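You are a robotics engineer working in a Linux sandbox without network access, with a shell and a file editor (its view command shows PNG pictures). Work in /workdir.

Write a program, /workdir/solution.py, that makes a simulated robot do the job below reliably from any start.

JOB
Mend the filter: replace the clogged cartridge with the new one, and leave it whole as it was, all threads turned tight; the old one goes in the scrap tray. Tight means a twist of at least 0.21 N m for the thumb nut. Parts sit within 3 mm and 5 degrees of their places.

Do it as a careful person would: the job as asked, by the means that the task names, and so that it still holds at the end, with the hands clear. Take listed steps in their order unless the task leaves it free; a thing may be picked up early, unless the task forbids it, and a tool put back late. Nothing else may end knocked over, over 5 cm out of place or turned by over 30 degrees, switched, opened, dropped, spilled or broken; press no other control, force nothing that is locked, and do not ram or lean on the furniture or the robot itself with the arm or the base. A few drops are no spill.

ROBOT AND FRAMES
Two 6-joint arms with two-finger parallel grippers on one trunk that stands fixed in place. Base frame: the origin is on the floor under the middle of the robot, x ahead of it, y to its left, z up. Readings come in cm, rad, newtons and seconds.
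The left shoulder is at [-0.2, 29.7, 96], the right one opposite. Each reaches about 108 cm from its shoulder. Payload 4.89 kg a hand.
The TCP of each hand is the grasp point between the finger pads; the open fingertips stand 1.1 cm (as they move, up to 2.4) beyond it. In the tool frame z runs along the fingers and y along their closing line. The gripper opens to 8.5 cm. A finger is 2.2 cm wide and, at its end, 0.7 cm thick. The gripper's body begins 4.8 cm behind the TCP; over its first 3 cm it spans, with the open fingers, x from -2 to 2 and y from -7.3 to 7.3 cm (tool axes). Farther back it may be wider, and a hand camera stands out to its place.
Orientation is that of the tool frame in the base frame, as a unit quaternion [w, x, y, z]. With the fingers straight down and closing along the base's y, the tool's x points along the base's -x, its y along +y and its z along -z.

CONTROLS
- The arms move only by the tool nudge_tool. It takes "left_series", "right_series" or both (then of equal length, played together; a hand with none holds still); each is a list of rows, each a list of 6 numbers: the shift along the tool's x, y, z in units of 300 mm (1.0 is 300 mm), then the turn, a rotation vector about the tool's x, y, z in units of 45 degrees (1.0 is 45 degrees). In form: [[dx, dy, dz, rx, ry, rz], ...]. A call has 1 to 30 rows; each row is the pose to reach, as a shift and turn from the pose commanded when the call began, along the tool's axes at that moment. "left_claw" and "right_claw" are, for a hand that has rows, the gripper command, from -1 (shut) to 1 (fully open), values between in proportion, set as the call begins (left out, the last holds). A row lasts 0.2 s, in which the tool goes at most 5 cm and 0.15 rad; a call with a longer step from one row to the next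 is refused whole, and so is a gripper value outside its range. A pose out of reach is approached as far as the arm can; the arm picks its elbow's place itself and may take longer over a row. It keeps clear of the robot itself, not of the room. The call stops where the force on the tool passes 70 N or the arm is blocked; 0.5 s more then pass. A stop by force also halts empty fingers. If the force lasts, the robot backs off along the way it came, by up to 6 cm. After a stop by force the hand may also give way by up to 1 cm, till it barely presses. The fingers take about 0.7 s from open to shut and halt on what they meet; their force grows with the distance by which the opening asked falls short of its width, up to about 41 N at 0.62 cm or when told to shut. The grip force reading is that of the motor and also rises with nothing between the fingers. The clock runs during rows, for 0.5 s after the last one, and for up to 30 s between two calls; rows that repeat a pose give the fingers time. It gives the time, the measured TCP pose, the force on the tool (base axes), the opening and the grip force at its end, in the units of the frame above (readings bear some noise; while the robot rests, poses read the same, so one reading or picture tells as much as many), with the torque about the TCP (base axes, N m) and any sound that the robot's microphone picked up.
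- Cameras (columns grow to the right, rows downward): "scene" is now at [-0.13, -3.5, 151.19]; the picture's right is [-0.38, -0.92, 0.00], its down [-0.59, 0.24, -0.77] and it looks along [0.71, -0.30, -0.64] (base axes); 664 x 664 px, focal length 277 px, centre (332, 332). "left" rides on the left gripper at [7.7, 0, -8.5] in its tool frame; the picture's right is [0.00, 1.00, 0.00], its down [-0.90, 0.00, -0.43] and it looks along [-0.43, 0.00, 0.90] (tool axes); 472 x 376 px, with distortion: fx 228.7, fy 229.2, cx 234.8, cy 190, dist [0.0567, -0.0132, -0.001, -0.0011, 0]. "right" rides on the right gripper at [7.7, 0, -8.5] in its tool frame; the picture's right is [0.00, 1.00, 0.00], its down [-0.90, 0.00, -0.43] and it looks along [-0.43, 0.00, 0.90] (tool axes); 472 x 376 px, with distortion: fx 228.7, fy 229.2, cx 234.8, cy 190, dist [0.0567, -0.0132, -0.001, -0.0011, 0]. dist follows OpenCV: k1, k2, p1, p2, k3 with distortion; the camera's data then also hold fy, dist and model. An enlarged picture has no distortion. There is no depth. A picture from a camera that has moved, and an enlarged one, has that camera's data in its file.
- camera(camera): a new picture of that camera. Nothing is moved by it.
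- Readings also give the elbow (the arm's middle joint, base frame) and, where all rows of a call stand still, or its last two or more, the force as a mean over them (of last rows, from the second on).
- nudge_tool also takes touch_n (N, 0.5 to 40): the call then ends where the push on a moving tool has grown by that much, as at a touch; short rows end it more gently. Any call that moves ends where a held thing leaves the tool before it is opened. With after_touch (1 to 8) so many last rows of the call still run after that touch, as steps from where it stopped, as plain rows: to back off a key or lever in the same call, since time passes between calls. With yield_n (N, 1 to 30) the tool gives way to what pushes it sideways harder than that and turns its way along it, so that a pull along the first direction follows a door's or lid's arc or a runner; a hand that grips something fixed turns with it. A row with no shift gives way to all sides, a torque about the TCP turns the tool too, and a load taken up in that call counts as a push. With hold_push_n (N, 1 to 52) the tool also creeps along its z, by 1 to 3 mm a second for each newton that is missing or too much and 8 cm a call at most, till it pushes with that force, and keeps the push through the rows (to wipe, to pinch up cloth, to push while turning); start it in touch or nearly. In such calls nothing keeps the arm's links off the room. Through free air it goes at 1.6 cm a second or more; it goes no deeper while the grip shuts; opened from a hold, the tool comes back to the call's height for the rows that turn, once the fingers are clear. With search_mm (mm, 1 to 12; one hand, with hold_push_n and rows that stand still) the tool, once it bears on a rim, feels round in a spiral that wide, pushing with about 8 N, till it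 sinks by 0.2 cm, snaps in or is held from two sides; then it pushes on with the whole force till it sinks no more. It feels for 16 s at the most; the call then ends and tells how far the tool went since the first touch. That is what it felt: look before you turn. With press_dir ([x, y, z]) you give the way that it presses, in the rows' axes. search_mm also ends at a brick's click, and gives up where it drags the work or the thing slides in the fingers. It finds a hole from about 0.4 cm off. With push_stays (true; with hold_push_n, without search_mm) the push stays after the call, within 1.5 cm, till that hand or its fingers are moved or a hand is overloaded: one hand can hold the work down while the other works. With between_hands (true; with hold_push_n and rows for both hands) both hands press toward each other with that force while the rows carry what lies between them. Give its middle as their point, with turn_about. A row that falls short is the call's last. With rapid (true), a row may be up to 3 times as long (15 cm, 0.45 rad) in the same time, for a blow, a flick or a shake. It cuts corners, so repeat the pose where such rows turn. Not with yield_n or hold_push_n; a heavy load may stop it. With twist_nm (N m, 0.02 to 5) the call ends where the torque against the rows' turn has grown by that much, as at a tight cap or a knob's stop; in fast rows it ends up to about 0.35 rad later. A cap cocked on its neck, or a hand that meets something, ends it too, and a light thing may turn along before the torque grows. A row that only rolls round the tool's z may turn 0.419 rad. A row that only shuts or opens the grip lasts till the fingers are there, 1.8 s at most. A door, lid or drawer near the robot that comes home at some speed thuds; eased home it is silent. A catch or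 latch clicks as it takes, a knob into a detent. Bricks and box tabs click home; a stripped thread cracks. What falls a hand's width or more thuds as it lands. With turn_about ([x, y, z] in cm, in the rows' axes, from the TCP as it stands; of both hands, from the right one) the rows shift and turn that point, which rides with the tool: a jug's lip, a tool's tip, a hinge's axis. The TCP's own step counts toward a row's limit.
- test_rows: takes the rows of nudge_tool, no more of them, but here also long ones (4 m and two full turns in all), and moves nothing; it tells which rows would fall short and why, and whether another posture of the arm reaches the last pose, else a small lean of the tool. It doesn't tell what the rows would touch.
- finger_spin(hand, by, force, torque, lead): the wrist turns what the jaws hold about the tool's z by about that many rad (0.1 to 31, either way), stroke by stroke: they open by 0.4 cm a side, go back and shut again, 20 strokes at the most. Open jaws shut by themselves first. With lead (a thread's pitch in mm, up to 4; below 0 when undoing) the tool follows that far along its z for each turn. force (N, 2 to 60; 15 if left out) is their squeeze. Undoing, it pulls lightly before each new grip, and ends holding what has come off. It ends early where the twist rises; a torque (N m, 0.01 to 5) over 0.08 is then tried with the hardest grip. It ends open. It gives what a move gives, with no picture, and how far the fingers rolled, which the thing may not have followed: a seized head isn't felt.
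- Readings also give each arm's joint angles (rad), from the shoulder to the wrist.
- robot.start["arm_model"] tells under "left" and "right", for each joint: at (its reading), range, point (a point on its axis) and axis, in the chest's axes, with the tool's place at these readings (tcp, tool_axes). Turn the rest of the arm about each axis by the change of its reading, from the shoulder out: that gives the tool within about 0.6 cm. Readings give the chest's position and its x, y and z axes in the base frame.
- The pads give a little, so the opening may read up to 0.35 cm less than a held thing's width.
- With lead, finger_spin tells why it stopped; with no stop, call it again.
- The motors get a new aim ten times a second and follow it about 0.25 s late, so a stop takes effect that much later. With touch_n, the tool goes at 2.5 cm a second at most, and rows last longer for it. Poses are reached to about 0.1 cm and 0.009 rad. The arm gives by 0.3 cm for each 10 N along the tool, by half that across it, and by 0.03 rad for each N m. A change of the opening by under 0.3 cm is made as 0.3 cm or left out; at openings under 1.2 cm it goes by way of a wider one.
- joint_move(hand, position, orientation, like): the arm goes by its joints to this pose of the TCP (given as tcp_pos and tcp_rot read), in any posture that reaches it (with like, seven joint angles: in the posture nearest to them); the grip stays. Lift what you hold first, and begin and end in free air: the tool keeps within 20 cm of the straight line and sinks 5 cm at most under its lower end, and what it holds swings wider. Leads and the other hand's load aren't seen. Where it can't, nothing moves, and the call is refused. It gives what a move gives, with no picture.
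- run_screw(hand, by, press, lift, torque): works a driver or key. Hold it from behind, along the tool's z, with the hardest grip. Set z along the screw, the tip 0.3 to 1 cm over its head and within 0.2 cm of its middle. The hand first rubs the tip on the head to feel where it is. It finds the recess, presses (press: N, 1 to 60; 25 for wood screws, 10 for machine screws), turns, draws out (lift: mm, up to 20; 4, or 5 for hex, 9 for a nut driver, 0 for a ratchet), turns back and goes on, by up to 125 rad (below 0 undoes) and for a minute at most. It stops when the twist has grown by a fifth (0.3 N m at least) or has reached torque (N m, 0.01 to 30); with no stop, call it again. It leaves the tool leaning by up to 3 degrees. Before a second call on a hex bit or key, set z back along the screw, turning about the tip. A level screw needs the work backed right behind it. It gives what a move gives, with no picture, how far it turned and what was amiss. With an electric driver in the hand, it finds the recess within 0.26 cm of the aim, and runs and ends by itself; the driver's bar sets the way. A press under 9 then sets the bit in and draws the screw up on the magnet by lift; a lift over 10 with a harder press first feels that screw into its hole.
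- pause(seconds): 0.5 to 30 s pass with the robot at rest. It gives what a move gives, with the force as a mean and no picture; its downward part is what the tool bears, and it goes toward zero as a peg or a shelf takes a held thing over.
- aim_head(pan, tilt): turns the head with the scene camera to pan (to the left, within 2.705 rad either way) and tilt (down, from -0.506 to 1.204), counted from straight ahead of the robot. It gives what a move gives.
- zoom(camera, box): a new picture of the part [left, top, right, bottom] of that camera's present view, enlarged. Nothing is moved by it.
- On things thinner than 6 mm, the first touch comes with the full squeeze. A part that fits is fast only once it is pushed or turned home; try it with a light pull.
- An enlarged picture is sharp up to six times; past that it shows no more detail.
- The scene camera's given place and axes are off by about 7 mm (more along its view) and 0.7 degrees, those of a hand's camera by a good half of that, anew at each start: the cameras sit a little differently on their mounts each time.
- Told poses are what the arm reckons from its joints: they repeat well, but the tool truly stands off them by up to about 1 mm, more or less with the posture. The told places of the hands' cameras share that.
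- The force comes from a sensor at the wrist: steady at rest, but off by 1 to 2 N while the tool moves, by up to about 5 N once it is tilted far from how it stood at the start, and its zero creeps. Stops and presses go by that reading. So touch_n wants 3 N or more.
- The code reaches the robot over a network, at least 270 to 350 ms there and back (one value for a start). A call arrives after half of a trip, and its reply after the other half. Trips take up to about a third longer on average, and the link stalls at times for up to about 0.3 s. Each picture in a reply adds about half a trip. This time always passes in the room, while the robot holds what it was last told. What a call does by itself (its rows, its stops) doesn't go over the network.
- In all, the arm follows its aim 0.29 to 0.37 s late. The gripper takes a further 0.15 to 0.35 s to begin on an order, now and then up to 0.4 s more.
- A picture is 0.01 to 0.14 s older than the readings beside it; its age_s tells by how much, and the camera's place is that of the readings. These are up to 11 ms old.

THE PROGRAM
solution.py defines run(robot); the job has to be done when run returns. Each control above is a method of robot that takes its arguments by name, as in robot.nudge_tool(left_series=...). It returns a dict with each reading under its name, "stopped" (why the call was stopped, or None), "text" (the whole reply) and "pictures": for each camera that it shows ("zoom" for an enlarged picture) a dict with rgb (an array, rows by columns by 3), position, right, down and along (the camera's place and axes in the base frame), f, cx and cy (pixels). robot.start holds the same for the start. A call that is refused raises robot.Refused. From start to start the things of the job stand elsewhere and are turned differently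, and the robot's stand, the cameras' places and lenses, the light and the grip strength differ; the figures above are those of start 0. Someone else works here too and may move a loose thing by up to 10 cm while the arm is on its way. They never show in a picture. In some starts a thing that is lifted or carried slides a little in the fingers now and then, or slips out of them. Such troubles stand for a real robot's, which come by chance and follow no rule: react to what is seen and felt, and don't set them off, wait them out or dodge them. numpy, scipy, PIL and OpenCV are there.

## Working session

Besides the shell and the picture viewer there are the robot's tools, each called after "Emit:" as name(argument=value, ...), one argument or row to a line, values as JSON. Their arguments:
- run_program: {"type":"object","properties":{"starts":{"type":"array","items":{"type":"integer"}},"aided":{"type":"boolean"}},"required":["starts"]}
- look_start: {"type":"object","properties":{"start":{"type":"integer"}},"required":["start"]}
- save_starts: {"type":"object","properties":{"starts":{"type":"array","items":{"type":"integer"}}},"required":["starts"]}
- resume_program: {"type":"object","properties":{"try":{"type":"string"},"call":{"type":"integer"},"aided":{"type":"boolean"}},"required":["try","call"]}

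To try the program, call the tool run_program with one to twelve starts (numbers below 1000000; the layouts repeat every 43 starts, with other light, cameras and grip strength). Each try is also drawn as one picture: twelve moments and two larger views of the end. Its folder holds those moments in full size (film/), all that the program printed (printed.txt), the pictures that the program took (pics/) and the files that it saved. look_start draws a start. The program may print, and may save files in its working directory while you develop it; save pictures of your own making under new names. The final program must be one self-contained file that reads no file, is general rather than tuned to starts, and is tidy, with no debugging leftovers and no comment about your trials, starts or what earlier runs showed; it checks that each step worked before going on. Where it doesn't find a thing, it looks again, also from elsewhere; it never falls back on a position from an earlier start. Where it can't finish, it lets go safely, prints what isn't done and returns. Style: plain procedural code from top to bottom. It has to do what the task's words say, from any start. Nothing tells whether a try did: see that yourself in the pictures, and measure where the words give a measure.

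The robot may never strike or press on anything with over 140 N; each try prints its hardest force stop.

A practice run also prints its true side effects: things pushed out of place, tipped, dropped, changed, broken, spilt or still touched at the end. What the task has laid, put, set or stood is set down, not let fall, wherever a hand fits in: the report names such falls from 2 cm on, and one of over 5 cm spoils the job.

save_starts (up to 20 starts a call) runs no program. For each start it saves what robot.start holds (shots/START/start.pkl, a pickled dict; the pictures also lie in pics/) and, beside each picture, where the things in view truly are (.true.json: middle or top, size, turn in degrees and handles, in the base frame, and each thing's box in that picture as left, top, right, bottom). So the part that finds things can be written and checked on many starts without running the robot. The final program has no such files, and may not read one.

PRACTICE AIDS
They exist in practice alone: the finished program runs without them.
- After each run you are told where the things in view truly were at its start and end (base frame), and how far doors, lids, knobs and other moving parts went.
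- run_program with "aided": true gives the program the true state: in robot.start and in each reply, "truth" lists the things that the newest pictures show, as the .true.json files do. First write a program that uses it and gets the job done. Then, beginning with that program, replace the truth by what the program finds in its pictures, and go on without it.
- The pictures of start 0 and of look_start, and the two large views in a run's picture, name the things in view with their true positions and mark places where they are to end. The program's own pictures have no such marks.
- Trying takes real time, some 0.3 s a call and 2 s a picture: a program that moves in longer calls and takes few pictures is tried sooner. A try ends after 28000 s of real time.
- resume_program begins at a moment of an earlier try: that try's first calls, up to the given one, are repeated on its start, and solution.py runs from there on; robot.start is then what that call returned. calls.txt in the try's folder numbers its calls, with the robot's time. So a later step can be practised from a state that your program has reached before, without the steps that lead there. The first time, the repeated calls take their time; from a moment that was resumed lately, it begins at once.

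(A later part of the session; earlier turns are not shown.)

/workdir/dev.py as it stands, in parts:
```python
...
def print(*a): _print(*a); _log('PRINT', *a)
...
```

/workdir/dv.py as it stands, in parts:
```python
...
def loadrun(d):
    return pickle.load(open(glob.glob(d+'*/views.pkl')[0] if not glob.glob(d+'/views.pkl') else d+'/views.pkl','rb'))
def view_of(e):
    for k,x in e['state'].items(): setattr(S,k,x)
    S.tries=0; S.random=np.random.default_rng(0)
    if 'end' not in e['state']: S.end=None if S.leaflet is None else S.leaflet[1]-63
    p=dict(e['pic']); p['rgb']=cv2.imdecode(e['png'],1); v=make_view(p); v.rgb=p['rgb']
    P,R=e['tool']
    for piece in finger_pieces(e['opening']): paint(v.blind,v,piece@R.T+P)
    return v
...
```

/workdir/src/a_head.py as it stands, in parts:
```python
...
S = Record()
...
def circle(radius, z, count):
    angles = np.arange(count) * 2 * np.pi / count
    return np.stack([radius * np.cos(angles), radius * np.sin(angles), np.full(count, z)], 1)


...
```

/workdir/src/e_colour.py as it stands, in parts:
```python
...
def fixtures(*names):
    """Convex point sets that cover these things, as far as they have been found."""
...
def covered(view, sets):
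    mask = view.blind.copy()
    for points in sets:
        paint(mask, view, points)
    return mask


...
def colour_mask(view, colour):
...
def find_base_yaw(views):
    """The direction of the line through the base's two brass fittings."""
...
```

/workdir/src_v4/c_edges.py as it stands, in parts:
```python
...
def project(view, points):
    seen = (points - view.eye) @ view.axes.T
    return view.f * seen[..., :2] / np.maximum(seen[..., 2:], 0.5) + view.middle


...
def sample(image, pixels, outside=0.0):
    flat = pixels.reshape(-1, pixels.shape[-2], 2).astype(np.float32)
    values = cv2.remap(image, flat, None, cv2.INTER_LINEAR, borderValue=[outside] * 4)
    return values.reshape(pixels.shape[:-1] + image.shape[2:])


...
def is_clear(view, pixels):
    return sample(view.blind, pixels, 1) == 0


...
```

View /workdir/v/a.png

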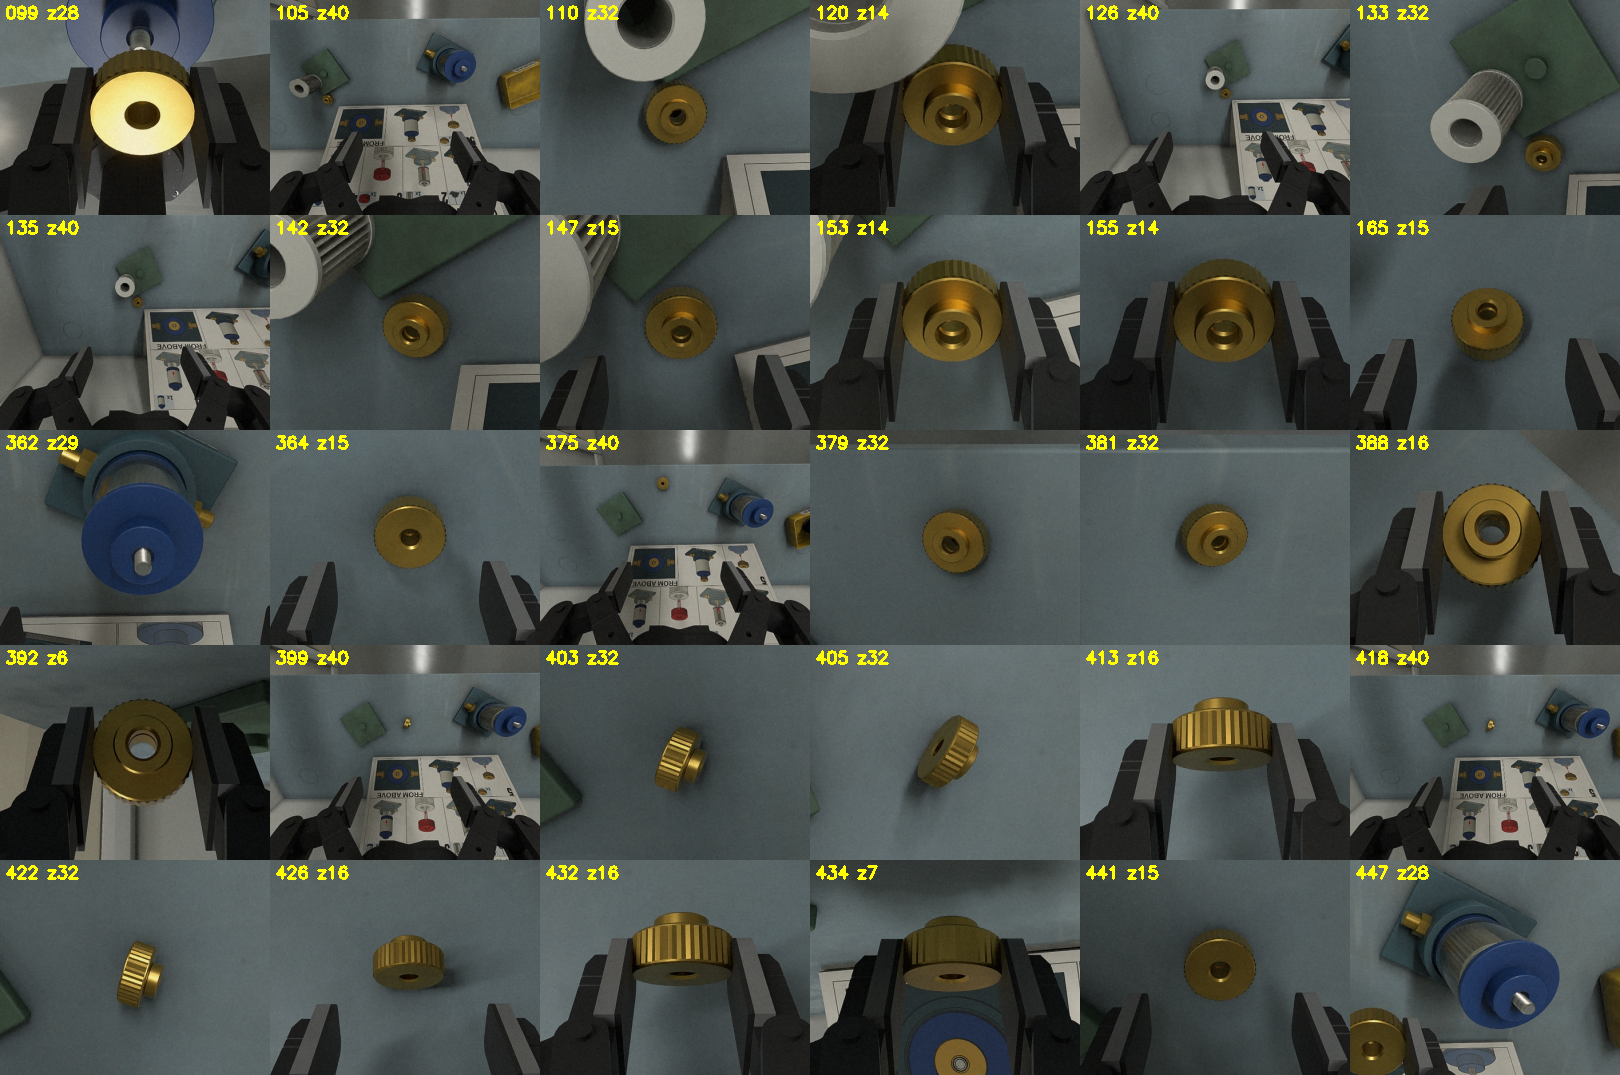

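Emit:
run_program(
  starts=[212,213,214,215,216,217,218,219,220,221,222,223],
  aided=true,
)

```text
start 212: the program ran to its end; ended at 662 s after 302 calls; force stops 0; side effects: none; picture: runs/033_start212/film.png
truly, at the start (base frame, cm): filter base middle [87.5, -21.0, 81.7], turned -124.0 degrees; new cartridge middle [80.2, -54.5, 77.8], turned -30.0 degrees; seal ring middle [87.5, -21.0, 85.3], turned -124.0 degrees; filter bowl middle [87.5, -21.0, 83.0], turned -124.0 degrees; thumb nut middle [87.5, -21.0, 89.0], turned -124.0 degrees; clogged cartridge middle [87.5, -21.0, 81.3], turned -124.0 degrees; scrap tray top [89.6, 9.4, 74.4], turned -91.0 degrees
truly, at the end (base frame, cm): filter base middle [87.5, -21.0, 81.7], turned -124.0 degrees; new cartridge middle [87.6, -21.0, 81.3], turned -14.0 degrees; filter bowl middle [87.5, -20.9, 83.0], turned -160.0 degrees; thumb nut middle [87.5, -21.0, 89.0], turned 141.0 degrees; clogged cartridge middle [90.0, 9.6, 77.7], turned -94.0 degrees; scrap tray top [89.6, 9.4, 74.4], turned -91.0 degrees; cartridge board middle [89.1, -50.1, 75.0], turned -102.0 degrees; spares carton middle [112.8, -22.8, 118.5], turned -94.0 degrees
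Trouble: the bowl slipped out of the fingers; trying again.
The thumb nut is tight at 0.30 N m.
The filter is mended.

start 213: the program ran to its end; ended at 670 s after 305 calls; force stops 0; side effects: none; picture: runs/033_start213/film.png
truly, at the start (base frame, cm): filter base middle [82.3, -31.2, 81.7], turned -55.0 degrees; new cartridge middle [81.2, -57.3, 76.3], turned -26.0 degrees; seal ring middle [82.3, -31.2, 85.3], turned -55.0 degrees; filter bowl middle [82.3, -31.2, 83.0], turned -55.0 degrees; thumb nut middle [82.3, -31.2, 89.0], turned -55.0 degrees; clogged cartridge middle [82.3, -31.2, 81.3], turned -55.0 degrees; scrap tray top [81.1, 4.8, 74.4], turned -84.0 degrees; scrap tray middle [81.1, 4.8, 75.7], turned -84.0 degrees
truly, at the end (base frame, cm): filter base middle [82.3, -31.2, 81.7], turned -55.0 degrees; new cartridge middle [82.4, -31.2, 81.3], turned -105.0 degrees; seal ring middle [82.3, -31.2, 85.3], turned -41.0 degrees; filter bowl middle [82.4, -31.2, 83.0], turned -55.0 degrees; thumb nut middle [82.3, -31.2, 89.0], turned -157.0 degrees; clogged cartridge middle [81.4, 4.8, 77.7], turned -25.0 degrees; scrap tray top [81.1, 4.8, 74.4], turned -84.0 degrees; cartridge board middle [88.0, -49.6, 75.0], turned -120.0 degrees
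The thumb nut is tight at 0.28 N m.
The filter is mended.

start 214: the program ran to its end; ended at 768 s after 345 calls; force stops 0; side effects: none; picture: runs/033_start214/film.png
truly, at the start (base frame, cm): filter base middle [81.5, -24.5, 81.7], turned -112.0 degrees; new cartridge middle [88.8, -36.4, 76.4], turned 3.0 degrees; seal ring middle [81.5, -24.5, 85.3], turned -112.0 degrees; filter bowl middle [81.5, -24.5, 83.0], turned -112.0 degrees; thumb nut middle [81.5, -24.5, 89.0], turned -112.0 degrees; clogged cartridge middle [81.5, -24.5, 81.3], turned -112.0 degrees; scrap tray top [89.3, 15.5, 74.4], turned -89.0 degrees; cartridge board middle [82.0, -48.1, 75.0], turned -79.0 degrees
truly, at the end (base frame, cm): filter base middle [81.5, -24.6, 81.7], turned -108.0 degrees; new cartridge middle [81.5, -24.6, 81.3], turned 171.0 degrees; seal ring middle [81.4, -24.6, 85.3], turned -107.0 degrees; filter bowl middle [81.4, -24.6, 83.0], turned -108.0 degrees; thumb nut middle [81.5, -24.6, 89.0], turned 124.0 degrees; clogged cartridge middle [89.8, 15.7, 77.7], turned -78.0 degrees; scrap tray top [89.3, 15.5, 74.4], turned -89.0 degrees; cartridge board middle [82.0, -48.1, 75.0], turned -79.0 degrees
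Trouble: the thumb nut slipped out of the fingers; trying again.
Trouble: the thumb nut slipped out of the fingers; trying again.
The thumb nut is tight at 0.31 N m.
The filter is mended.

start 215: the program ran to its end; ended at 695 s after 315 calls; force stops 0; side effects: none; picture: runs/033_start215/film.png
truly, at the start (base frame, cm): filter base middle [79.9, -26.8, 81.7], turned -105.0 degrees; new cartridge middle [78.1, -55.9, 78.5], turned 3.0 degrees; seal ring middle [79.9, -26.8, 85.3], turned -105.0 degrees; filter bowl middle [79.9, -26.8, 83.0], turned -105.0 degrees; thumb nut middle [79.9, -26.8, 89.0], turned -105.0 degrees; clogged cartridge middle [79.9, -26.8, 81.3], turned -105.0 degrees; scrap tray top [85.3, 4.5, 74.4], turned -110.0 degrees; cartridge board middle [73.9, -57.4, 75.0], turned -91.0 degrees
truly, at the end (base frame, cm): filter base middle [79.9, -26.8, 81.7], turned -105.0 degrees; new cartridge middle [79.9, -26.9, 81.3], turned 17.0 degrees; filter bowl middle [79.9, -26.7, 83.0], turned -105.0 degrees; thumb nut middle [79.9, -26.8, 89.0], turned -85.0 degrees; clogged cartridge middle [85.4, 4.5, 77.7], turned -90.0 degrees; scrap tray top [85.3, 4.5, 74.4], turned -110.0 degrees; cartridge board middle [73.9, -57.4, 75.0], turned -91.0 degrees; spares carton middle [102.8, -27.8, 118.5], turned -94.0 degrees
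Trouble: the thumb nut slipped out of the fingers; trying again.
The thumb nut is tight at 0.31 N m.
The filter is mended.

start 216: the program ran to its end; ended at 735 s after 326 calls; force stops 0; side effects: none; picture: runs/033_start216/film.png
truly, at the start (base frame, cm): filter base middle [81.9, -18.5, 81.7], turned -96.0 degrees; new cartridge middle [79.6, -51.1, 78.5], turned 127.0 degrees; seal ring middle [81.9, -18.5, 85.3], turned -96.0 degrees; filter bowl middle [81.9, -18.5, 83.0], turned -96.0 degrees; thumb nut middle [81.9, -18.5, 89.0], turned -96.0 degrees; clogged cartridge middle [81.9, -18.5, 81.3], turned -96.0 degrees; scrap tray top [87.1, 14.1, 74.4], turned -100.0 degrees
truly, at the end (base frame, cm): filter base middle [81.8, -18.5, 81.7], turned -96.0 degrees; new cartridge middle [81.8, -18.5, 81.3], turned 141.0 degrees; seal ring middle [81.8, -18.5, 85.3], turned -110.0 degrees; filter bowl middle [81.8, -18.4, 83.0], turned -111.0 degrees; thumb nut middle [81.8, -18.5, 89.0], turned 4.0 degrees; clogged cartridge middle [87.2, 14.7, 77.7], turned -81.0 degrees; scrap tray top [86.8, 14.4, 74.4], turned -101.0 degrees; cartridge board middle [83.6, -48.0, 75.0], turned -88.0 degrees; spares carton middle [107.8, -17.8, 118.5], turned -94.0 degrees
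Trouble: the thumb nut slipped out of the fingers; trying again.
The thumb nut is tight at 0.27 N m.
The filter is mended.

start 217: the program ran to its end; ended at 782 s after 352 calls; force stops 0; side effects: none; picture: runs/033_start217/film.png
truly, at the start (base frame, cm): filter base middle [84.0, -30.3, 81.7], turned -104.0 degrees; new cartridge middle [82.5, -63.8, 76.3], turned 20.0 degrees; seal ring middle [84.0, -30.3, 85.3], turned -104.0 degrees; filter bowl middle [84.0, -30.3, 83.0], turned -104.0 degrees; thumb nut middle [84.0, -30.3, 89.0], turned -104.0 degrees; clogged cartridge middle [84.0, -30.3, 81.3], turned -104.0 degrees; scrap tray top [85.9, 3.7, 74.4], turned -112.0 degrees; cartridge board middle [82.1, -53.4, 75.0], turned -79.0 degrees; scrap tray middle [85.9, 3.7, 75.7], turned -112.0 degrees
truly, at the end (base frame, cm): filter base middle [84.0, -30.3, 81.7], turned -104.0 degrees; new cartridge middle [83.9, -30.3, 81.3], turned -165.0 degrees; seal ring middle [84.0, -30.3, 85.3], turned -106.0 degrees; filter bowl middle [83.9, -30.3, 83.0], turned -103.0 degrees; thumb nut middle [84.0, -30.3, 89.0], turned 161.0 degrees; clogged cartridge middle [86.0, 3.8, 77.7], turned -89.0 degrees; scrap tray top [85.9, 3.7, 74.4], turned -112.0 degrees; cartridge board middle [82.1, -53.4, 75.0], turned -79.0 degrees
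Trouble: the seal ring slipped out of the fingers; trying again.
Trouble: the seal ring slipped out of the fingers; trying again.
The thumb nut is tight at 0.28 N m.
The filter is mended.

start 218: the program ran to its end; ended at 638 s after 286 calls; force stops 0; side effects: none; picture: runs/033_start218/film.png
truly, at the start (base frame, cm): filter base middle [85.7, -26.2, 81.7], turned -94.0 degrees; new cartridge middle [86.7, -52.4, 77.8], turned 111.0 degrees; filter bowl middle [85.7, -26.2, 83.0], turned -94.0 degrees; thumb nut middle [85.7, -26.2, 89.0], turned -94.0 degrees; clogged cartridge middle [85.7, -26.2, 81.3], turned -94.0 degrees; scrap tray top [85.8, 10.6, 74.4], turned -63.0 degrees
truly, at the end (base frame, cm): filter base middle [85.7, -26.2, 81.7], turned -94.0 degrees; new cartridge middle [85.7, -26.3, 81.3], turned 171.0 degrees; filter bowl middle [85.7, -26.2, 83.0], turned -97.0 degrees; thumb nut middle [85.7, -26.2, 89.0], turned 165.0 degrees; clogged cartridge middle [85.9, 10.7, 77.7], turned -63.0 degrees; scrap tray top [85.8, 10.6, 74.4], turned -63.0 degrees; cartridge board middle [82.4, -43.3, 75.0], turned -114.0 degrees
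The thumb nut is tight at 0.28 N m.
The filter is mended.

start 219: the program ran to its end; ended at 659 s after 294 calls; force stops 0; side effects: none; picture: runs/033_start219/film.png
truly, at the start (base frame, cm): filter base middle [83.4, -18.2, 81.7], turned -102.0 degrees; new cartridge middle [83.1, -48.1, 78.5], turned -111.0 degrees; seal ring middle [83.4, -18.2, 85.3], turned -102.0 degrees; filter bowl middle [83.4, -18.2, 83.0], turned -102.0 degrees; thumb nut middle [83.4, -18.2, 89.0], turned -102.0 degrees; clogged cartridge middle [83.4, -18.2, 81.3], turned -102.0 degrees; scrap tray top [81.4, 11.1, 74.4], turned -88.0 degrees; scrap tray middle [81.4, 11.1, 75.7], turned -88.0 degrees
truly, at the end (base frame, cm): filter base middle [83.4, -18.2, 81.7], turned -102.0 degrees; new cartridge middle [83.5, -18.2, 81.3], turned -100.0 degrees; seal ring middle [83.4, -18.2, 85.3], turned -108.0 degrees; filter bowl middle [83.4, -18.2, 83.0], turned -112.0 degrees; thumb nut middle [83.4, -18.2, 89.0], turned 148.0 degrees; clogged cartridge middle [81.6, 11.0, 77.7], turned -87.0 degrees; scrap tray top [81.4, 11.1, 74.4], turned -88.0 degrees; cartridge board middle [87.2, -44.7, 75.0], turned -113.0 degrees; spares carton middle [107.8, -17.8, 118.5], turned -94.0 degrees
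The thumb nut is tight at 0.28 N m.
The filter is mended.

start 220: the program ran to its end; ended at 641 s after 290 calls; force stops 0; side effects: none; picture: runs/033_start220/film.png
truly, at the start (base frame, cm): filter base middle [82.6, -16.4, 81.7], turned -126.0 degrees; new cartridge middle [82.4, -44.4, 78.5], turned -107.0 degrees; seal ring middle [82.6, -16.4, 85.3], turned -126.0 degrees; filter bowl middle [82.6, -16.4, 83.0], turned -126.0 degrees; thumb nut middle [82.6, -16.4, 89.0], turned -126.0 degrees; clogged cartridge middle [82.6, -16.4, 81.3], turned -126.0 degrees; scrap tray top [82.8, 11.1, 74.4], turned -116.0 degrees
truly, at the end (base frame, cm): filter base middle [82.6, -16.4, 81.7], turned -126.0 degrees; new cartridge middle [82.7, -16.4, 81.3], turned -92.0 degrees; seal ring middle [82.7, -16.4, 85.3], turned -141.0 degrees; filter bowl middle [82.6, -16.4, 83.0], turned -141.0 degrees; thumb nut middle [82.6, -16.4, 89.0], turned 125.0 degrees; clogged cartridge middle [83.1, 11.1, 77.7], turned -111.0 degrees; scrap tray top [82.8, 11.1, 74.4], turned -116.0 degrees; cartridge board middle [79.1, -48.7, 75.0], turned -97.0 degrees; spares carton middle [107.8, -17.8, 118.5], turned -94.0 degrees
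The thumb nut is tight at 0.29 N m.
The filter is mended.

start 221: the program ran to its end; ended at 716 s after 324 calls; force stops 0; side effects: none; picture: runs/033_start221/film.png
truly, at the start (base frame, cm): filter base middle [71.8, -13.3, 81.7], turned -57.0 degrees; new cartridge middle [79.6, -52.8, 76.3], turned -92.0 degrees; seal ring middle [71.8, -13.3, 85.3], turned -57.0 degrees; filter bowl middle [71.8, -13.3, 83.0], turned -57.0 degrees; thumb nut middle [71.8, -13.3, 89.0], turned -57.0 degrees; clogged cartridge middle [71.8, -13.3, 81.3], turned -57.0 degrees; scrap tray top [73.1, 9.8, 74.4], turned -86.0 degrees; cartridge board middle [68.9, -49.4, 75.0], turned -94.0 degrees; scrap tray middle [73.1, 9.8, 75.7], turned -86.0 degrees
truly, at the end (base frame, cm): filter base middle [71.8, -13.4, 81.7], turned -58.0 degrees; new cartridge middle [71.8, -13.4, 81.3], turned 44.0 degrees; filter bowl middle [71.8, -13.4, 83.0], turned -73.0 degrees; thumb nut middle [71.8, -13.4, 89.0], turned -176.0 degrees; clogged cartridge middle [73.1, 9.8, 77.7], turned -43.0 degrees; scrap tray top [73.1, 9.8, 74.4], turned -86.0 degrees; cartridge board middle [68.9, -49.4, 75.0], turned -94.0 degrees; spares carton middle [97.8, -17.8, 118.5], turned -94.0 degrees
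Trouble: the new cartridge is no longer where it was; trying again.
The thumb nut is tight at 0.29 N m.
The filter is mended.

start 222: the program ran to its end; ended at 681 s after 301 calls; force stops 0; side effects: none; picture: runs/033_start222/film.png
truly, at the start (base frame, cm): filter base middle [86.5, -15.7, 81.7], turned -72.0 degrees; new cartridge middle [79.0, -50.8, 76.3], turned -95.0 degrees; filter bowl middle [86.5, -15.7, 83.0], turned -72.0 degrees; thumb nut middle [86.5, -15.7, 89.0], turned -72.0 degrees; clogged cartridge middle [86.5, -15.7, 81.3], turned -72.0 degrees; scrap tray top [91.5, 11.2, 74.4], turned -103.0 degrees
truly, at the end (base frame, cm): filter base middle [86.5, -15.7, 81.7], turned -72.0 degrees; new cartridge middle [86.5, -15.7, 81.3], turned -120.0 degrees; filter bowl middle [86.5, -15.7, 83.0], turned -88.0 degrees; thumb nut middle [86.5, -15.7, 89.0], turned 171.0 degrees; clogged cartridge middle [92.0, 11.6, 77.7], turned -57.0 degrees; scrap tray top [91.5, 11.2, 74.4], turned -103.0 degrees; spares carton middle [112.8, -22.8, 118.5], turned -94.0 degrees
The thumb nut is tight at 0.30 N m.
The filter is mended.

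start 223: the program ran to its end; ended at 1151 s after 661 calls; force stops 0; side effects: cf new on the floor; picture: runs/033_start223/film.png
truly, at the start (base frame, cm): filter base middle [77.9, -27.3, 81.7], turned -142.0 degrees; new cartridge middle [68.1, -44.0, 76.3], turned 109.0 degrees; seal ring middle [77.9, -27.3, 85.3], turned -142.0 degrees; filter bowl middle [77.9, -27.3, 83.0], turned -142.0 degrees; thumb nut middle [77.9, -27.3, 89.0], turned -142.0 degrees; clogged cartridge middle [77.9, -27.3, 81.3], turned -142.0 degrees; scrap tray top [79.3, 16.6, 74.4], turned -71.0 degrees; cartridge board middle [79.0, -43.3, 75.0], turned -81.0 degrees
truly, at the end (base frame, cm): filter base middle [77.9, -27.3, 81.7], turned -142.0 degrees; new cartridge middle [61.3, 46.1, 2.4], turned 77.0 degrees; seal ring middle [89.5, -55.8, 74.7], turned -156.0 degrees; filter bowl middle [79.5, -1.8, 79.0], turned -145.0 degrees; thumb nut middle [78.5, -11.9, 74.9], turned 152.0 degrees; clogged cartridge middle [79.6, 16.6, 77.7], turned -111.0 degrees; scrap tray top [79.3, 16.6, 74.4], turned -71.0 degrees; cartridge board middle [79.0, -43.3, 75.0], turned -81.0 degrees
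Trouble: the bowl slipped out of the fingers; trying again.
Trouble: the new cartridge slipped out of the fingers; trying again.
Trouble: the new cartridge was not found; trying again.
Trouble: the new cartridge was not found; trying again.
Trouble: the new cartridge was not found; trying again.
Trouble: the new cartridge was not found; trying again.
Trouble: the new cartridge was not found; trying again.
Trouble: the new cartridge was not found; trying again.
Trouble: the new cartridge was not found; trying again.
Trouble: the new cartridge was not found; trying again.
Giving up: the new cartridge was not found. Not done: fit the new cartridge; fit the seal ring; fit the bowl; fit and tighten the thumb nut; see that the old cartridge is still in the tray.
```

```bash
cd /workdir && grep -n -B14 -A4 'cartridge slipped' runs/033_start223/log.txt | cut -c1-190; tail -1 runs/033_start223/log.txt; cat slips.py; python slips.py 'runs/0[23]*' 2>&1 | grep -v DEV | cut -c1-110
```

```text
125- 405.5    > look_closely old cartridge [80.58 17.19 76.57]
126- 413.6     part views [42, 43, 44] old cartridge [79.66 16.62 77.73] [-0. -0.  1.] [0.73 0.73] true [79.6, 16.6, 77.7] tilt 0
127- 413.6    = look_closely ([79.65 16.62 81.03],[-0. -0.  1.]) 0.9s
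128- 413.6   = search ([79.65 16.62 81.03],[-0. -0.  1.]) 1.0s
129- 413.6  > install new cartridge
130- 413.6   > stand_ready new cartridge
131- 413.6   > take {grip={name=new cartridge top=[0.   0.   0.49] axis=[ 0.  0. -1.] width=4.80 cost=0.00} spin=-0.26 opening=7.00 cost=0.02}
132- 422.4    send 10 {'touch_n': 6} [ 78.62 -55.74  82.  ] F [-1.05 -0.48  0.58] Tz 0.0 w 7.04 
133- 424.1    send 4 {'touch_n': 6} [ 78.54 -55.71  81.05] F [-0.53 -0.75  0.63] Tz 0.0 w 7.04 
134- 428.2    > lift {name=new cartridge top=[0.   0.   0.49] axis=[ 0.  0. -1.] width=4.80 cost=0.00} 2.50
135- 430.7     send 8 {'touch_n': 12} [ 78.64 -55.83  83.64] F [-0.7  -0.08 -0.02] Tz -0.02 w 4.64 
136- 430.7   > lower_onto_rod
137- 430.7    carry [ 77.87 -36.34  98.26] [ 0.  0. -1.]
138- 433.4    send 12 {} [ 77.9  -38.73  96.39] F [-0.8 -0.4  0.4] Tz 0.0 w 2.39 ['stopped in row 9 the held thing left the tool; the commanded']
139: 433.4  PRINT Trouble: the new cartridge slipped out of the fingers; trying again.
140- 433.4  > back_off
141- 435.5   send 3 {} [ 77.89 -38.68  96.43] F [-0.38 -0.32  0.24] Tz 0.0 w 3.6 ['heard: thud']
142- 435.5  > install new cartridge
143- 435.5   > locate new cartridge
1151.3  state {'bench': '74.07', 'front': '66.04', 'end': '-83.86', 'leaflet': '[ 88.64 -25.61   0.  ]', 'tray': '[79.6  16.65  1.9 ]', 'board': '[ 79.26 -43.16   0.17]', 'base_yaw': '0.67', 'mount': '[ 0.21  0.02 -0.51  0.    0.   -0.  ]'} cpu 58
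# where parts came to rest after slips (from dev logs)
import re,glob,sys,numpy as np
for d in sorted(sum((glob.glob(a) for a in sys.argv[1:]),[])):
    try: ls=open(d+'/log.txt').read().split('\n')
    except: continue
    st=[l for l in ls if ' state {' in l]; front=float(re.search(r"'front': '([-\d.]+)",st[0]).group(1)) if st else 0
    for i,l in enumerate(ls):
        m=re.search(r'Trouble: the (.*) slipped',l)
        if not m: continue
        name=m.group(1); p=[re.search(r'\[ ?([-\d.]+) +([-\d.]+) +([-\d.]+) *\] F',x) for x in ls[max(0,i-3):i]]; p=[x for x in p if x]
        p=np.array(p[-1].groups(),float) if p else np.zeros(3); out='not found'
        for x in ls[i+1:i+60]:
            if 'seat_error '+name in x and 'None' not in x: out='on rod'; break
            q=re.search(r'part views \[.*?\] '+name+r' \[(.*?)\] \[(.*?)\]',x)
            if q:
                c,a=[np.array(g.split(),float) for g in q.groups()]; out='d %5.1f %5.1f z %.1f axis z %5.2f  edge %.0f'%(*(c-p)[:2],c[2]-74,a[2],c[0]-front); break
        print(d[5:],'%-14s'%name,'tcp z %4.1f edge %2.0f'%(p[2]-74,p[0]-front),out,'DEV' if any('DEVDROP' in x for x in ls[i-3:i]) else '')
023_start2 thumb nut      tcp z 17.5 edge 13 not found 
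023_start42 seal ring      tcp z  7.0 edge  7 not found 
023_start5 bowl           tcp z 15.4 edge 19 on rod 
023_start9 seal ring      tcp z 11.4 edge 13 not found 
023_start9 new cartridge  tcp z  9.5 edge 13 not found 
023_start9 new cartridge  tcp z 24.6 edge 14 not found 
027_start105 bowl           tcp z 13.9 edge 12 d   0.0  -0.1 z 5.2 axis z  1.00  edge 12 
027_start105 seal ring      tcp z  5.2 edge  7 d   0.0  -0.0 z 0.8 axis z  1.00  edge 7 
027_start107 bowl           tcp z 21.1 edge 17 d   2.8  -3.5 z 5.2 axis z  1.00  edge 20 
027_start107 bowl           tcp z 15.9 edge 13 d   4.2  -6.9 z 3.4 axis z  0.01  edge 17 
027_start108 seal ring      tcp z 15.1 edge 21 d   0.2  -0.1 z 0.8 axis z  1.00  edge 22 
027_start109 new cartridge  tcp z 15.6 edge 12 d   0.5  -4.4 z 3.3 axis z  1.00  edge 13 
027_start109 thumb nut      tcp z 19.8 edge 11 d   8.7 -22.7 z 1.0 axis z -1.00  edge 20 
027_start109 thumb nut      tcp z  5.2 edge 15 d   1.2   4.4 z 1.0 axis z -1.00  edge 16 
027_start109 thumb nut      tcp z  4.4 edge 13 d  -1.5   0.4 z 1.0 axis z  1.00  edge 11 
028_start113 thumb nut      tcp z 20.0 edge 11 d  -5.5   4.2 z 1.7 axis z -0.01  edge 5 
028_start116 bowl           tcp z 23.7 edge 11 d   0.1   0.1 z 12.2 axis z  0.99  edge 11 
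028_start118 thumb nut      tcp z 20.0 edge 14 d   8.6   0.1 z 1.0 axis z  1.00  edge 22 
029_start126 thumb nut      tcp z -74.0 edge -76 d  91.5 -28.6 z 1.6 axis z  0.02  edge 16 
029_start126 thumb nut      tcp z  5.2 edge  9 d   0.2  -0.5 z 0.9 axis z -1.00  edge 9 
029_start128 old cartridge  tcp z 20.9 edge 11 d  -0.3  -6.1 z 7.3 axis z  1.00  edge 11 
029_start128 new cartridge  tcp z  9.7 edge 17 d   0.1  -0.0 z 3.4 axis z  1.00  edge 17 
030_start137 new cartridge  tcp z  9.7 edge  6 d   0.4   0.6 z 3.4 axis z  1.00  edge 6 
030_start142 bowl           tcp z 28.0 edge 12 not found 
033_start212 bowl           tcp z 18.7 edge 12 on rod 
033_start214 thumb nut      tcp z 19.8 edge 11 on rod 
033_start214 thumb nut      tcp z  5.2 edge 13 d   0.1  -0.2 z 0.9 axis z  1.00  edge 13 
033_start215 thumb nut      tcp z  5.3 edge 14 d   0.8   0.3 z 0.9 axis z  1.00  edge 14 
033_start216 thumb nut      tcp z 19.9 edge 12 d   6.9  15.1 z 1.6 axis z  0.00  edge 19 
033_start217 seal ring      tcp z 13.1 edge 10 d   0.3   3.3 z 0.8 axis z  1.00  edge 10 
033_start217 seal ring      tcp z 13.1 edge 12 d  -0.6  -4.4 z 2.7 axis z  1.00  edge 11 
033_start223 bowl           tcp z 23.6 edge 12 on rod 
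033_start223 new cartridge  tcp z 22.4 edge 12 not found 
```

```bash
cd /workdir && grep ' TW ' runs/033_start214/log.txt | awk '{print $1,$3,$4,$5,$6,$7,$8}' | tail -22; cat > basemv.py <<'EOF'
# how the base moved over each logged run
import sys,glob; from dv import *
for d in sorted(glob.glob(sys.argv[1])):
    V=loadrun(d); last=None; ev=[]
    for k,e in enumerate(V):
        t=e['truth'].get('filter base')
        if not t: continue
        cur=np.array([*t['centre'][:2],t['yaw']])
        if last is None: last=first=cur
        if np.linalg.norm((cur-last)[:2])>0.15 or abs(cur[2]-last[2])>1: ev.append('t%.0f %s'%(e['clock'],(cur-last).round(1))); last=cur
    print(d[5:],(cur-first).round(1),*ev)
EOF
python basemv.py 'runs/033*'; python basemv.py 'runs/029*'
```

```text
646.0 5.6 0.04 2.796 -171.0 -108.0 3.07
658.3 5.6 0.02 2.798 -132.0 -108.0 3.19
670.7 5.6 0.02 2.798 -92.0 -108.0 3.16
683.1 5.6 0.03 2.8 -53.0 -108.0 3.07
695.5 5.6 0.03 2.801 -13.0 -108.0 3.16
708.5 5.6 0.01 2.803 26.0 -108.0 3.19
720.4 5.6 -0.13 1.553 139.0 -108.0 3.07
729.0 0.04 0.18 -0.972 138.0 -108.0 3.13
730.5 0.04 0.17 -0.932 135.0 -108.0 3.13
732.1 0.04 0.18 -0.892 133.0 -108.0 3.13
733.7 0.04 0.27 -0.855 131.0 -108.0 3.13
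735.3 0.04 0.32 -0.812 128.0 -108.0 3.13
736.9 0.04 0.35 -0.777 126.0 -108.0 3.13
738.5 0.04 0.34 -0.737 124.0 -108.0 3.13
033_start212 [0. 0. 0.]
033_start213 [0. 0. 0.]
033_start214 [ 0.  -0.1  4. ] t452 [ 0.  -0.1  4. ]
033_start215 [0. 0. 0.]
033_start216 [-0.1  0.   0. ]
033_start217 [0. 0. 0.]
033_start218 [0. 0. 0.]
033_start219 [0. 0. 0.]
033_start220 [0. 0. 0.]
033_start221 [ 0.  -0.1 -1. ]
033_start222 [0. 0. 0.]
033_start223 [0. 0. 0.]
029_start117 [-0.1  0.   0. ]
029_start118 [0. 0. 0.]
029_start124 [0. 0. 0.]
029_start125 [ 0.  -0.1  0. ]
029_start126 [0. 0. 0.]
029_start127 [0. 0. 0.]
029_start128 [0. 0. 0.]
029_start129 [0.  0.1 0. ]
029_start130 [-0.1  0.1  0. ]
029_start131 [0. 0. 0.]
029_start132 [0. 0. 0.]
029_start133 [0. 0. 0.]
```

```bash
cd /workdir && awk '$1>415 && $1<456' runs/033_start214/log.txt | cut -c1-200 | head -40
```

```text
 419.9  > locate old cartridge
 419.9   > find_tray
 422.6    = fit_box brass [89.72 15.81  1.56] 0.1s
 425.1   > search old cartridge (view38)
 425.1    > look_closely old cartridge [90.89 16.66 76.48]
 433.5     part views [39, 40, 41] old cartridge [89.73 15.82 77.65] [-0.01 -0.    1.  ] [0.68 0.68] 
 433.5    = look_closely ([89.7  15.81 80.95],[-0.01 -0.    1.  ]) 1.0s
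 433.5   = search ([89.7  15.81 80.95],[-0.01 -0.    1.  ]) 1.0s
 433.5  > install new cartridge
 433.5   > stand_ready new cartridge
 433.5   > take {grip={name=new cartridge top=[0.   0.   0.49] axis=[ 0.  0. -1.] width=4.80 cost=0.00} spin=0.00 opening=7.00 cost=0.02}
 441.7    send 10 {'touch_n': 6} [ 87.38 -36.75  81.87] F [0.49 0.22 0.55] Tz 0.03 w 7.01 
 443.5    send 4 {'touch_n': 6} [ 87.4  -36.75  81.07] F [0.42 0.1  0.57] Tz 0.02 w 7.01 
 446.1    > lift {name=new cartridge top=[0.   0.   0.49] axis=[ 0.  0. -1.] width=4.80 cost=0.00} 2.50
 448.7     send 8 {'touch_n': 12} [ 87.34 -36.74  83.55] F [ 0.06  0.37 -0.45] Tz 0.01 w 4.77 
 448.7   > lower_onto_rod
 448.7    carry [ 81.36 -33.51  98.17] [ 0.  0. -1.]
 451.6    filter view43 True [ 81.44 -24.55  73.98] d [ 0.08 -0.04] share 0.71 true [81.5, -24.6, 81.7] tilt 0
 451.6    hold view44 new cartridge [-0.06 -0.03  0.6 ] d [-0.06 -0.03  0.11] tilt [0.19 0.2 ] d0.3 share 0.63 w 4.77 [ 81.51 -33.55  94.27] true [81.5, -33.6, 94.4] tilt 179
 451.6    carry [ 81.39 -24.53  97.98] [-0.  0. -1.]
 455.1    hold view45 new cartridge [-0.01 -0.06  0.53] d [ 0.05 -0.03 -0.07] tilt [-0.38  0.27] d0.6 share 0.65 w 4.77 [ 81.32 -24.53  94.17] true [81.4, -24.6, 94.2] tilt 180
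```

```bash
cd /workdir && python - <<'EOF'
from dv import *
V=loadrun('runs/033_start214')
print([(int(e['clock']),e['truth']['filter base']['yaw']) for e in V if 'filter base' in e['truth']][:30])
EOF
awk '$1<215' runs/033_start214/log.txt | cut -c1-210 | tail -32
```

```text
[(9, -112.0), (12, -112.0), (15, -112.0), (20, -112.0), (23, -112.0), (26, -112.0), (30, -112.0), (35, -112.0), (40, -112.0), (59, -112.0), (62, -112.0), (65, -112.0), (68, -112.0), (71, -112.0), (74, -112.0), (81, -112.0), (92, -112.0), (98, -112.0), (451, -108.0), (451, -108.0), (455, -108.0), (474, -108.0), (478, -108.0), (493, -108.0), (493, -108.0), (496, -108.0), (513, -108.0), (517, -108.0), (532, -108.0), (532, -108.0)]
  51.2    send 22 {'touch_n': 3.5} [ 81.49 -24.47  92.23] F [0.6 0.4 1.2] Tz 0.02 w 0.0 ['stopped in row 13 the force on the tool changed by as much a']
  53.0    = fit_mount ([ 0.12 -0.3  -0.76  0.   -0.01  0.  ],[ 81.49 -24.45  73.98]) 1.1s
  53.0   = fit_box brass [89.58 16.22  1.57] 0.2s
  53.0   = fit_box green [ 82.18 -47.89   0.19] 0.2s
  53.0  > stand_ready new cartridge
  53.0   > locate new cartridge
  65.6    > search new cartridge (view9,view10,view11)
  65.6     > look_closely new cartridge [ 88.82 -36.07  76.48]
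  74.4      part views [12, 13, 14] new cartridge [ 88.78 -36.31  76.38] [-0.05  1.    0.  ] [0.7 0.7 0.7 0.7] true [88.8, -36.4, 76.4] tilt 90
  74.4     = look_closely ([ 88.6  -33.02  76.39],[-0.05  1.    0.  ]) 1.1s
  74.4    = search ([ 88.6  -33.02  76.39],[-0.05  1.    0.  ]) 1.1s
  74.4   > transfer new cartridge [84]
  74.4    = plan_transfer new cartridge {grip={name=new cartridge top=[3.73 0.   5.73] axis=[0.64 0.   0.77] width=4.80 cost=0} spin=0.00 opening=7.00 cost=0.63} 1.1s
  74.4    > take {grip={name=new cartridge top=[3.73 0.   5.73] axis=[0.64 0.   0.77] width=4.80 cost=0} spin=0.00 opening=7.00 cost=0.63}
  84.7     send 10 {'touch_n': 6} [ 88.95 -40.47  77.69] F [ 1.43  0.68 -0.16] Tz 0.19 w 7.01 
  86.5     send 4 {'touch_n': 6} [ 88.94 -39.99  77.2 ] F [ 1.4   0.59 -0.41] Tz 0.18 w 7.01 
  90.3     > lift {name=new cartridge top=[3.73 0.   5.73] axis=[0.64 0.   0.77] width=4.80 cost=0} 2.50
  92.9      send 8 {'touch_n': 12} [ 88.87 -39.89  79.63] F [ 1.32  0.92 -0.94] Tz 0.17 w 4.77 
  92.9    > set_down [84]
  92.9     hold view16 new cartridge [3.68 0.02 5.78] d [-0.05  0.02  0.05] tilt [36.56  0.43] d0.6 share 0.65 w 4.77 [ 88.68 -36.39  78.77] true [88.7, -36.3, 78.8] tilt 90
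  92.9     carry [ 86.44 -36.73  83.28] [ 0.64 -0.01 -0.77]
  98.2     hold view17 new cartridge [3.83 0.05 5.87] d [0.15 0.02 0.08] tilt [36.56  0.7 ] d0.3 share 0.71 w 4.71 [ 87.24 -36.75  79.64] true [87.3, -36.8, 79.7] tilt 179
 101.0     send 6 {'touch_n': 4} [ 86.45 -36.72  81.75] F [-3.31 -0.06  1.26] Tz 0.02 w 4.71 
 104.0     send 17 {'touch_n': 3.5} [ 86.51 -36.71  80.86] F [-2.8 -0.2  2.7] Tz 0.05 w 4.71 ['stopped in row 11 the force on the tool changed by as much a']
 110.0  > unscrew
 114.9   filter view18 True [ 81.48 -24.43  73.98] d [-0.01  0.02] share 0.74 
 121.7   send 12 {'touch_n': 6} [ 81.45 -24.42  91.59] F [0.54 0.25 0.44] Tz 0.01 w 5.05 
 123.5   send 4 {'touch_n': 6} [ 81.55 -24.44  90.77] F [0.35 0.56 0.46] Tz 0.02 w 5.05 
 212.3   > lift {name=thumb nut top=[0.  0.  0.9] axis=[ 0.  0. -1.] width=3.20 cost=0.00} 2.00
 214.3    send 7 {'touch_n': 12} [ 81.54 -24.44  93.82] F [0.18 0.28 0.31] Tz 0.01 w 0.0 ['stopped in row 7 the held thing left the tool; the commanded']
 214.3  PRINT Trouble: the thumb nut slipped out of the fingers; trying again.
 214.3  > back_off
```

```bash
cd /workdir && python - <<'EOF'
from dv import *
V=loadrun('runs/033_start214')
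for k,e in enumerate(V[:46]):
    if k<3 or k>16:
        v=view_of(e); ring=S.foot+circle(5.5,2.5,120) if S.foot is not None else None
        if ring is None: continue
        m=colour_mask(v,'brass')&(covered(v,fixtures('stack','leaflet'))==0); b=sample(m.astype(np.float32),project(v,ring)); vis=is_clear(v,project(v,ring)).mean()
        if b.sum()>6 and vis>.8: print(k,int(e['clock']),'%.1f'%np.degrees(find_base_yaw([v])),int(b.sum()),(e['tool'][0]-S.foot).round())
EOF
awk '$1>214 && $1<415' runs/033_start214/log.txt | grep -v 'carry\|hold view\|^.\{7\} *[>=] ' | cut -c1-170 | head -40
```

```text
27 289 71.8 9 [-0. -0. 19.]
33 371 71.9 6 [-4. 29. 28.]
37 422 70.9 6 [-4. 29. 28.]
38 425 70.3 8 [-7. 30. 32.]
43 451 71.2 8 [ 0. -9. 24.]
 214.3    send 7 {'touch_n': 12} [ 81.54 -24.44  93.82] F [0.18 0.28 0.31] Tz 0.01 w 0.0 ['stopped in row 7 the held thing left the tool; the commanded']
 214.3  PRINT Trouble: the thumb nut slipped out of the fingers; trying again.
 231.9     part views [20, 21, 22] new cartridge [ 87.41 -36.73  77.29] [ 0. -0.  1.] [0.7 0.7] 
 238.0   filter view24 True [ 81.44 -24.45  73.98] d [-0.03 -0.02] share 0.73 
 244.5   send 10 {'touch_n': 6} [ 81.48 -24.44  92.41] F [0.26 0.43 0.25] Tz 0.03 w 5.05 
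 246.3   send 4 {'touch_n': 6} [ 81.37 -24.42  91.49] F [0.34 0.45 0.19] Tz 0.02 w 5.05 
 258.3    send 7 {'touch_n': 12} [ 81.48 -24.53  93.92] F [ 0.1   0.52 -0.93] Tz 0.01 w 3.13 
 275.6     send 7 {'touch_n': 4} [83.17 -8.69 77.68] F [ 0.29  0.18 -0.67] Tz 0.02 w 3.13 
 278.7     send 17 {'touch_n': 3.5} [83.2  -8.69 76.78] F [0.3 0.3 1. ] Tz 0.03 w 3.13 ['stopped in row 11 the force on the tool changed by as much a']
 289.4     filter view27 True [ 81.42 -24.55  73.98] d [-0.02 -0.09] share 0.71 
 292.8     send 9 {'touch_n': 6} [ 81.41 -24.57  89.98] F [0.35 0.21 0.41] Tz 0.03 w 5.42 
 294.6     send 4 {'touch_n': 6} [ 81.39 -24.44  89.16] F [0.44 0.32 0.13] Tz 0.03 w 5.42 
 305.0      send 22 {'touch_n': 12} [ 81.47 -24.63 101.98] F [ 0.13  0.15 -1.4 ] Tz 0.01 w 3.13 
 319.0     send 7 {'touch_n': 4} [ 89.27 -58.69  85.97] F [ 0.54  0.41 -0.38] Tz 0.02 w 3.13 
 322.1     send 16 {'touch_n': 3.5} [ 89.28 -58.68  85.16] F [0.3 0.4 0.5] Tz 0.02 w 3.13 ['stopped in row 11 the force on the tool changed by as much a']
 333.2     filter view30 True [ 81.42 -24.55  73.98] d [-0.  0.] share 0.75 
 337.3     send 13 {'touch_n': 6} [ 81.47 -24.56  87.98] F [0.61 0.52 0.51] Tz 0.02 w 6.04 
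 339.1     send 4 {'touch_n': 6} [ 81.39 -24.58  87.18] F [ 0.54 -0.02  0.36] Tz 0.02 w 6.04 
 345.3      send 15 {'touch_n': 12} [ 81.39 -24.54  93.34] F [ 0.49  0.4  -0.5 ] Tz 0.01 w 3.72 
 358.2     send 7 {'touch_n': 4} [ 93.25 -44.65  77.36] F [0.47 0.58 0.23] Tz 0.01 w 3.72 
 361.2     send 16 {'touch_n': 3.5} [ 93.31 -44.64  76.59] F [0.8 0.5 1.2] Tz 0.03 w 3.72 ['stopped in row 11 the force on the tool changed by as much a']
 379.7    filter view34 True [ 81.36 -24.51  73.98] d [-0.06  0.03] share 0.72 
 385.7    send 22 {'touch_n': 6} [ 80.31 -24.54  84.85] F [-2.37 -0.05  1.71] Tz 0.04 w 7.01 
 387.5    send 4 {'touch_n': 6} [ 80.7  -24.53  84.18] F [-2.25 -0.14  1.88] Tz 0.02 w 7.01 
 396.2     send 22 {'touch_n': 12} [ 80.71 -24.51  97.  ] F [-2.25 -0.2   0.21] Tz 0.02 w 4.68 
 410.8    send 12 {'touch_n': 4} [89.03 15.41 81.46] F [-1.65  0.12  0.18] Tz -0.05 w 4.68 
 413.9    send 17 {'touch_n': 3.5} [89.03 15.46 80.59] F [-1.2  0.1  1.4] Tz -0.03 w 4.68 ['stopped in row 11 the force on the tool changed by as much a']
```

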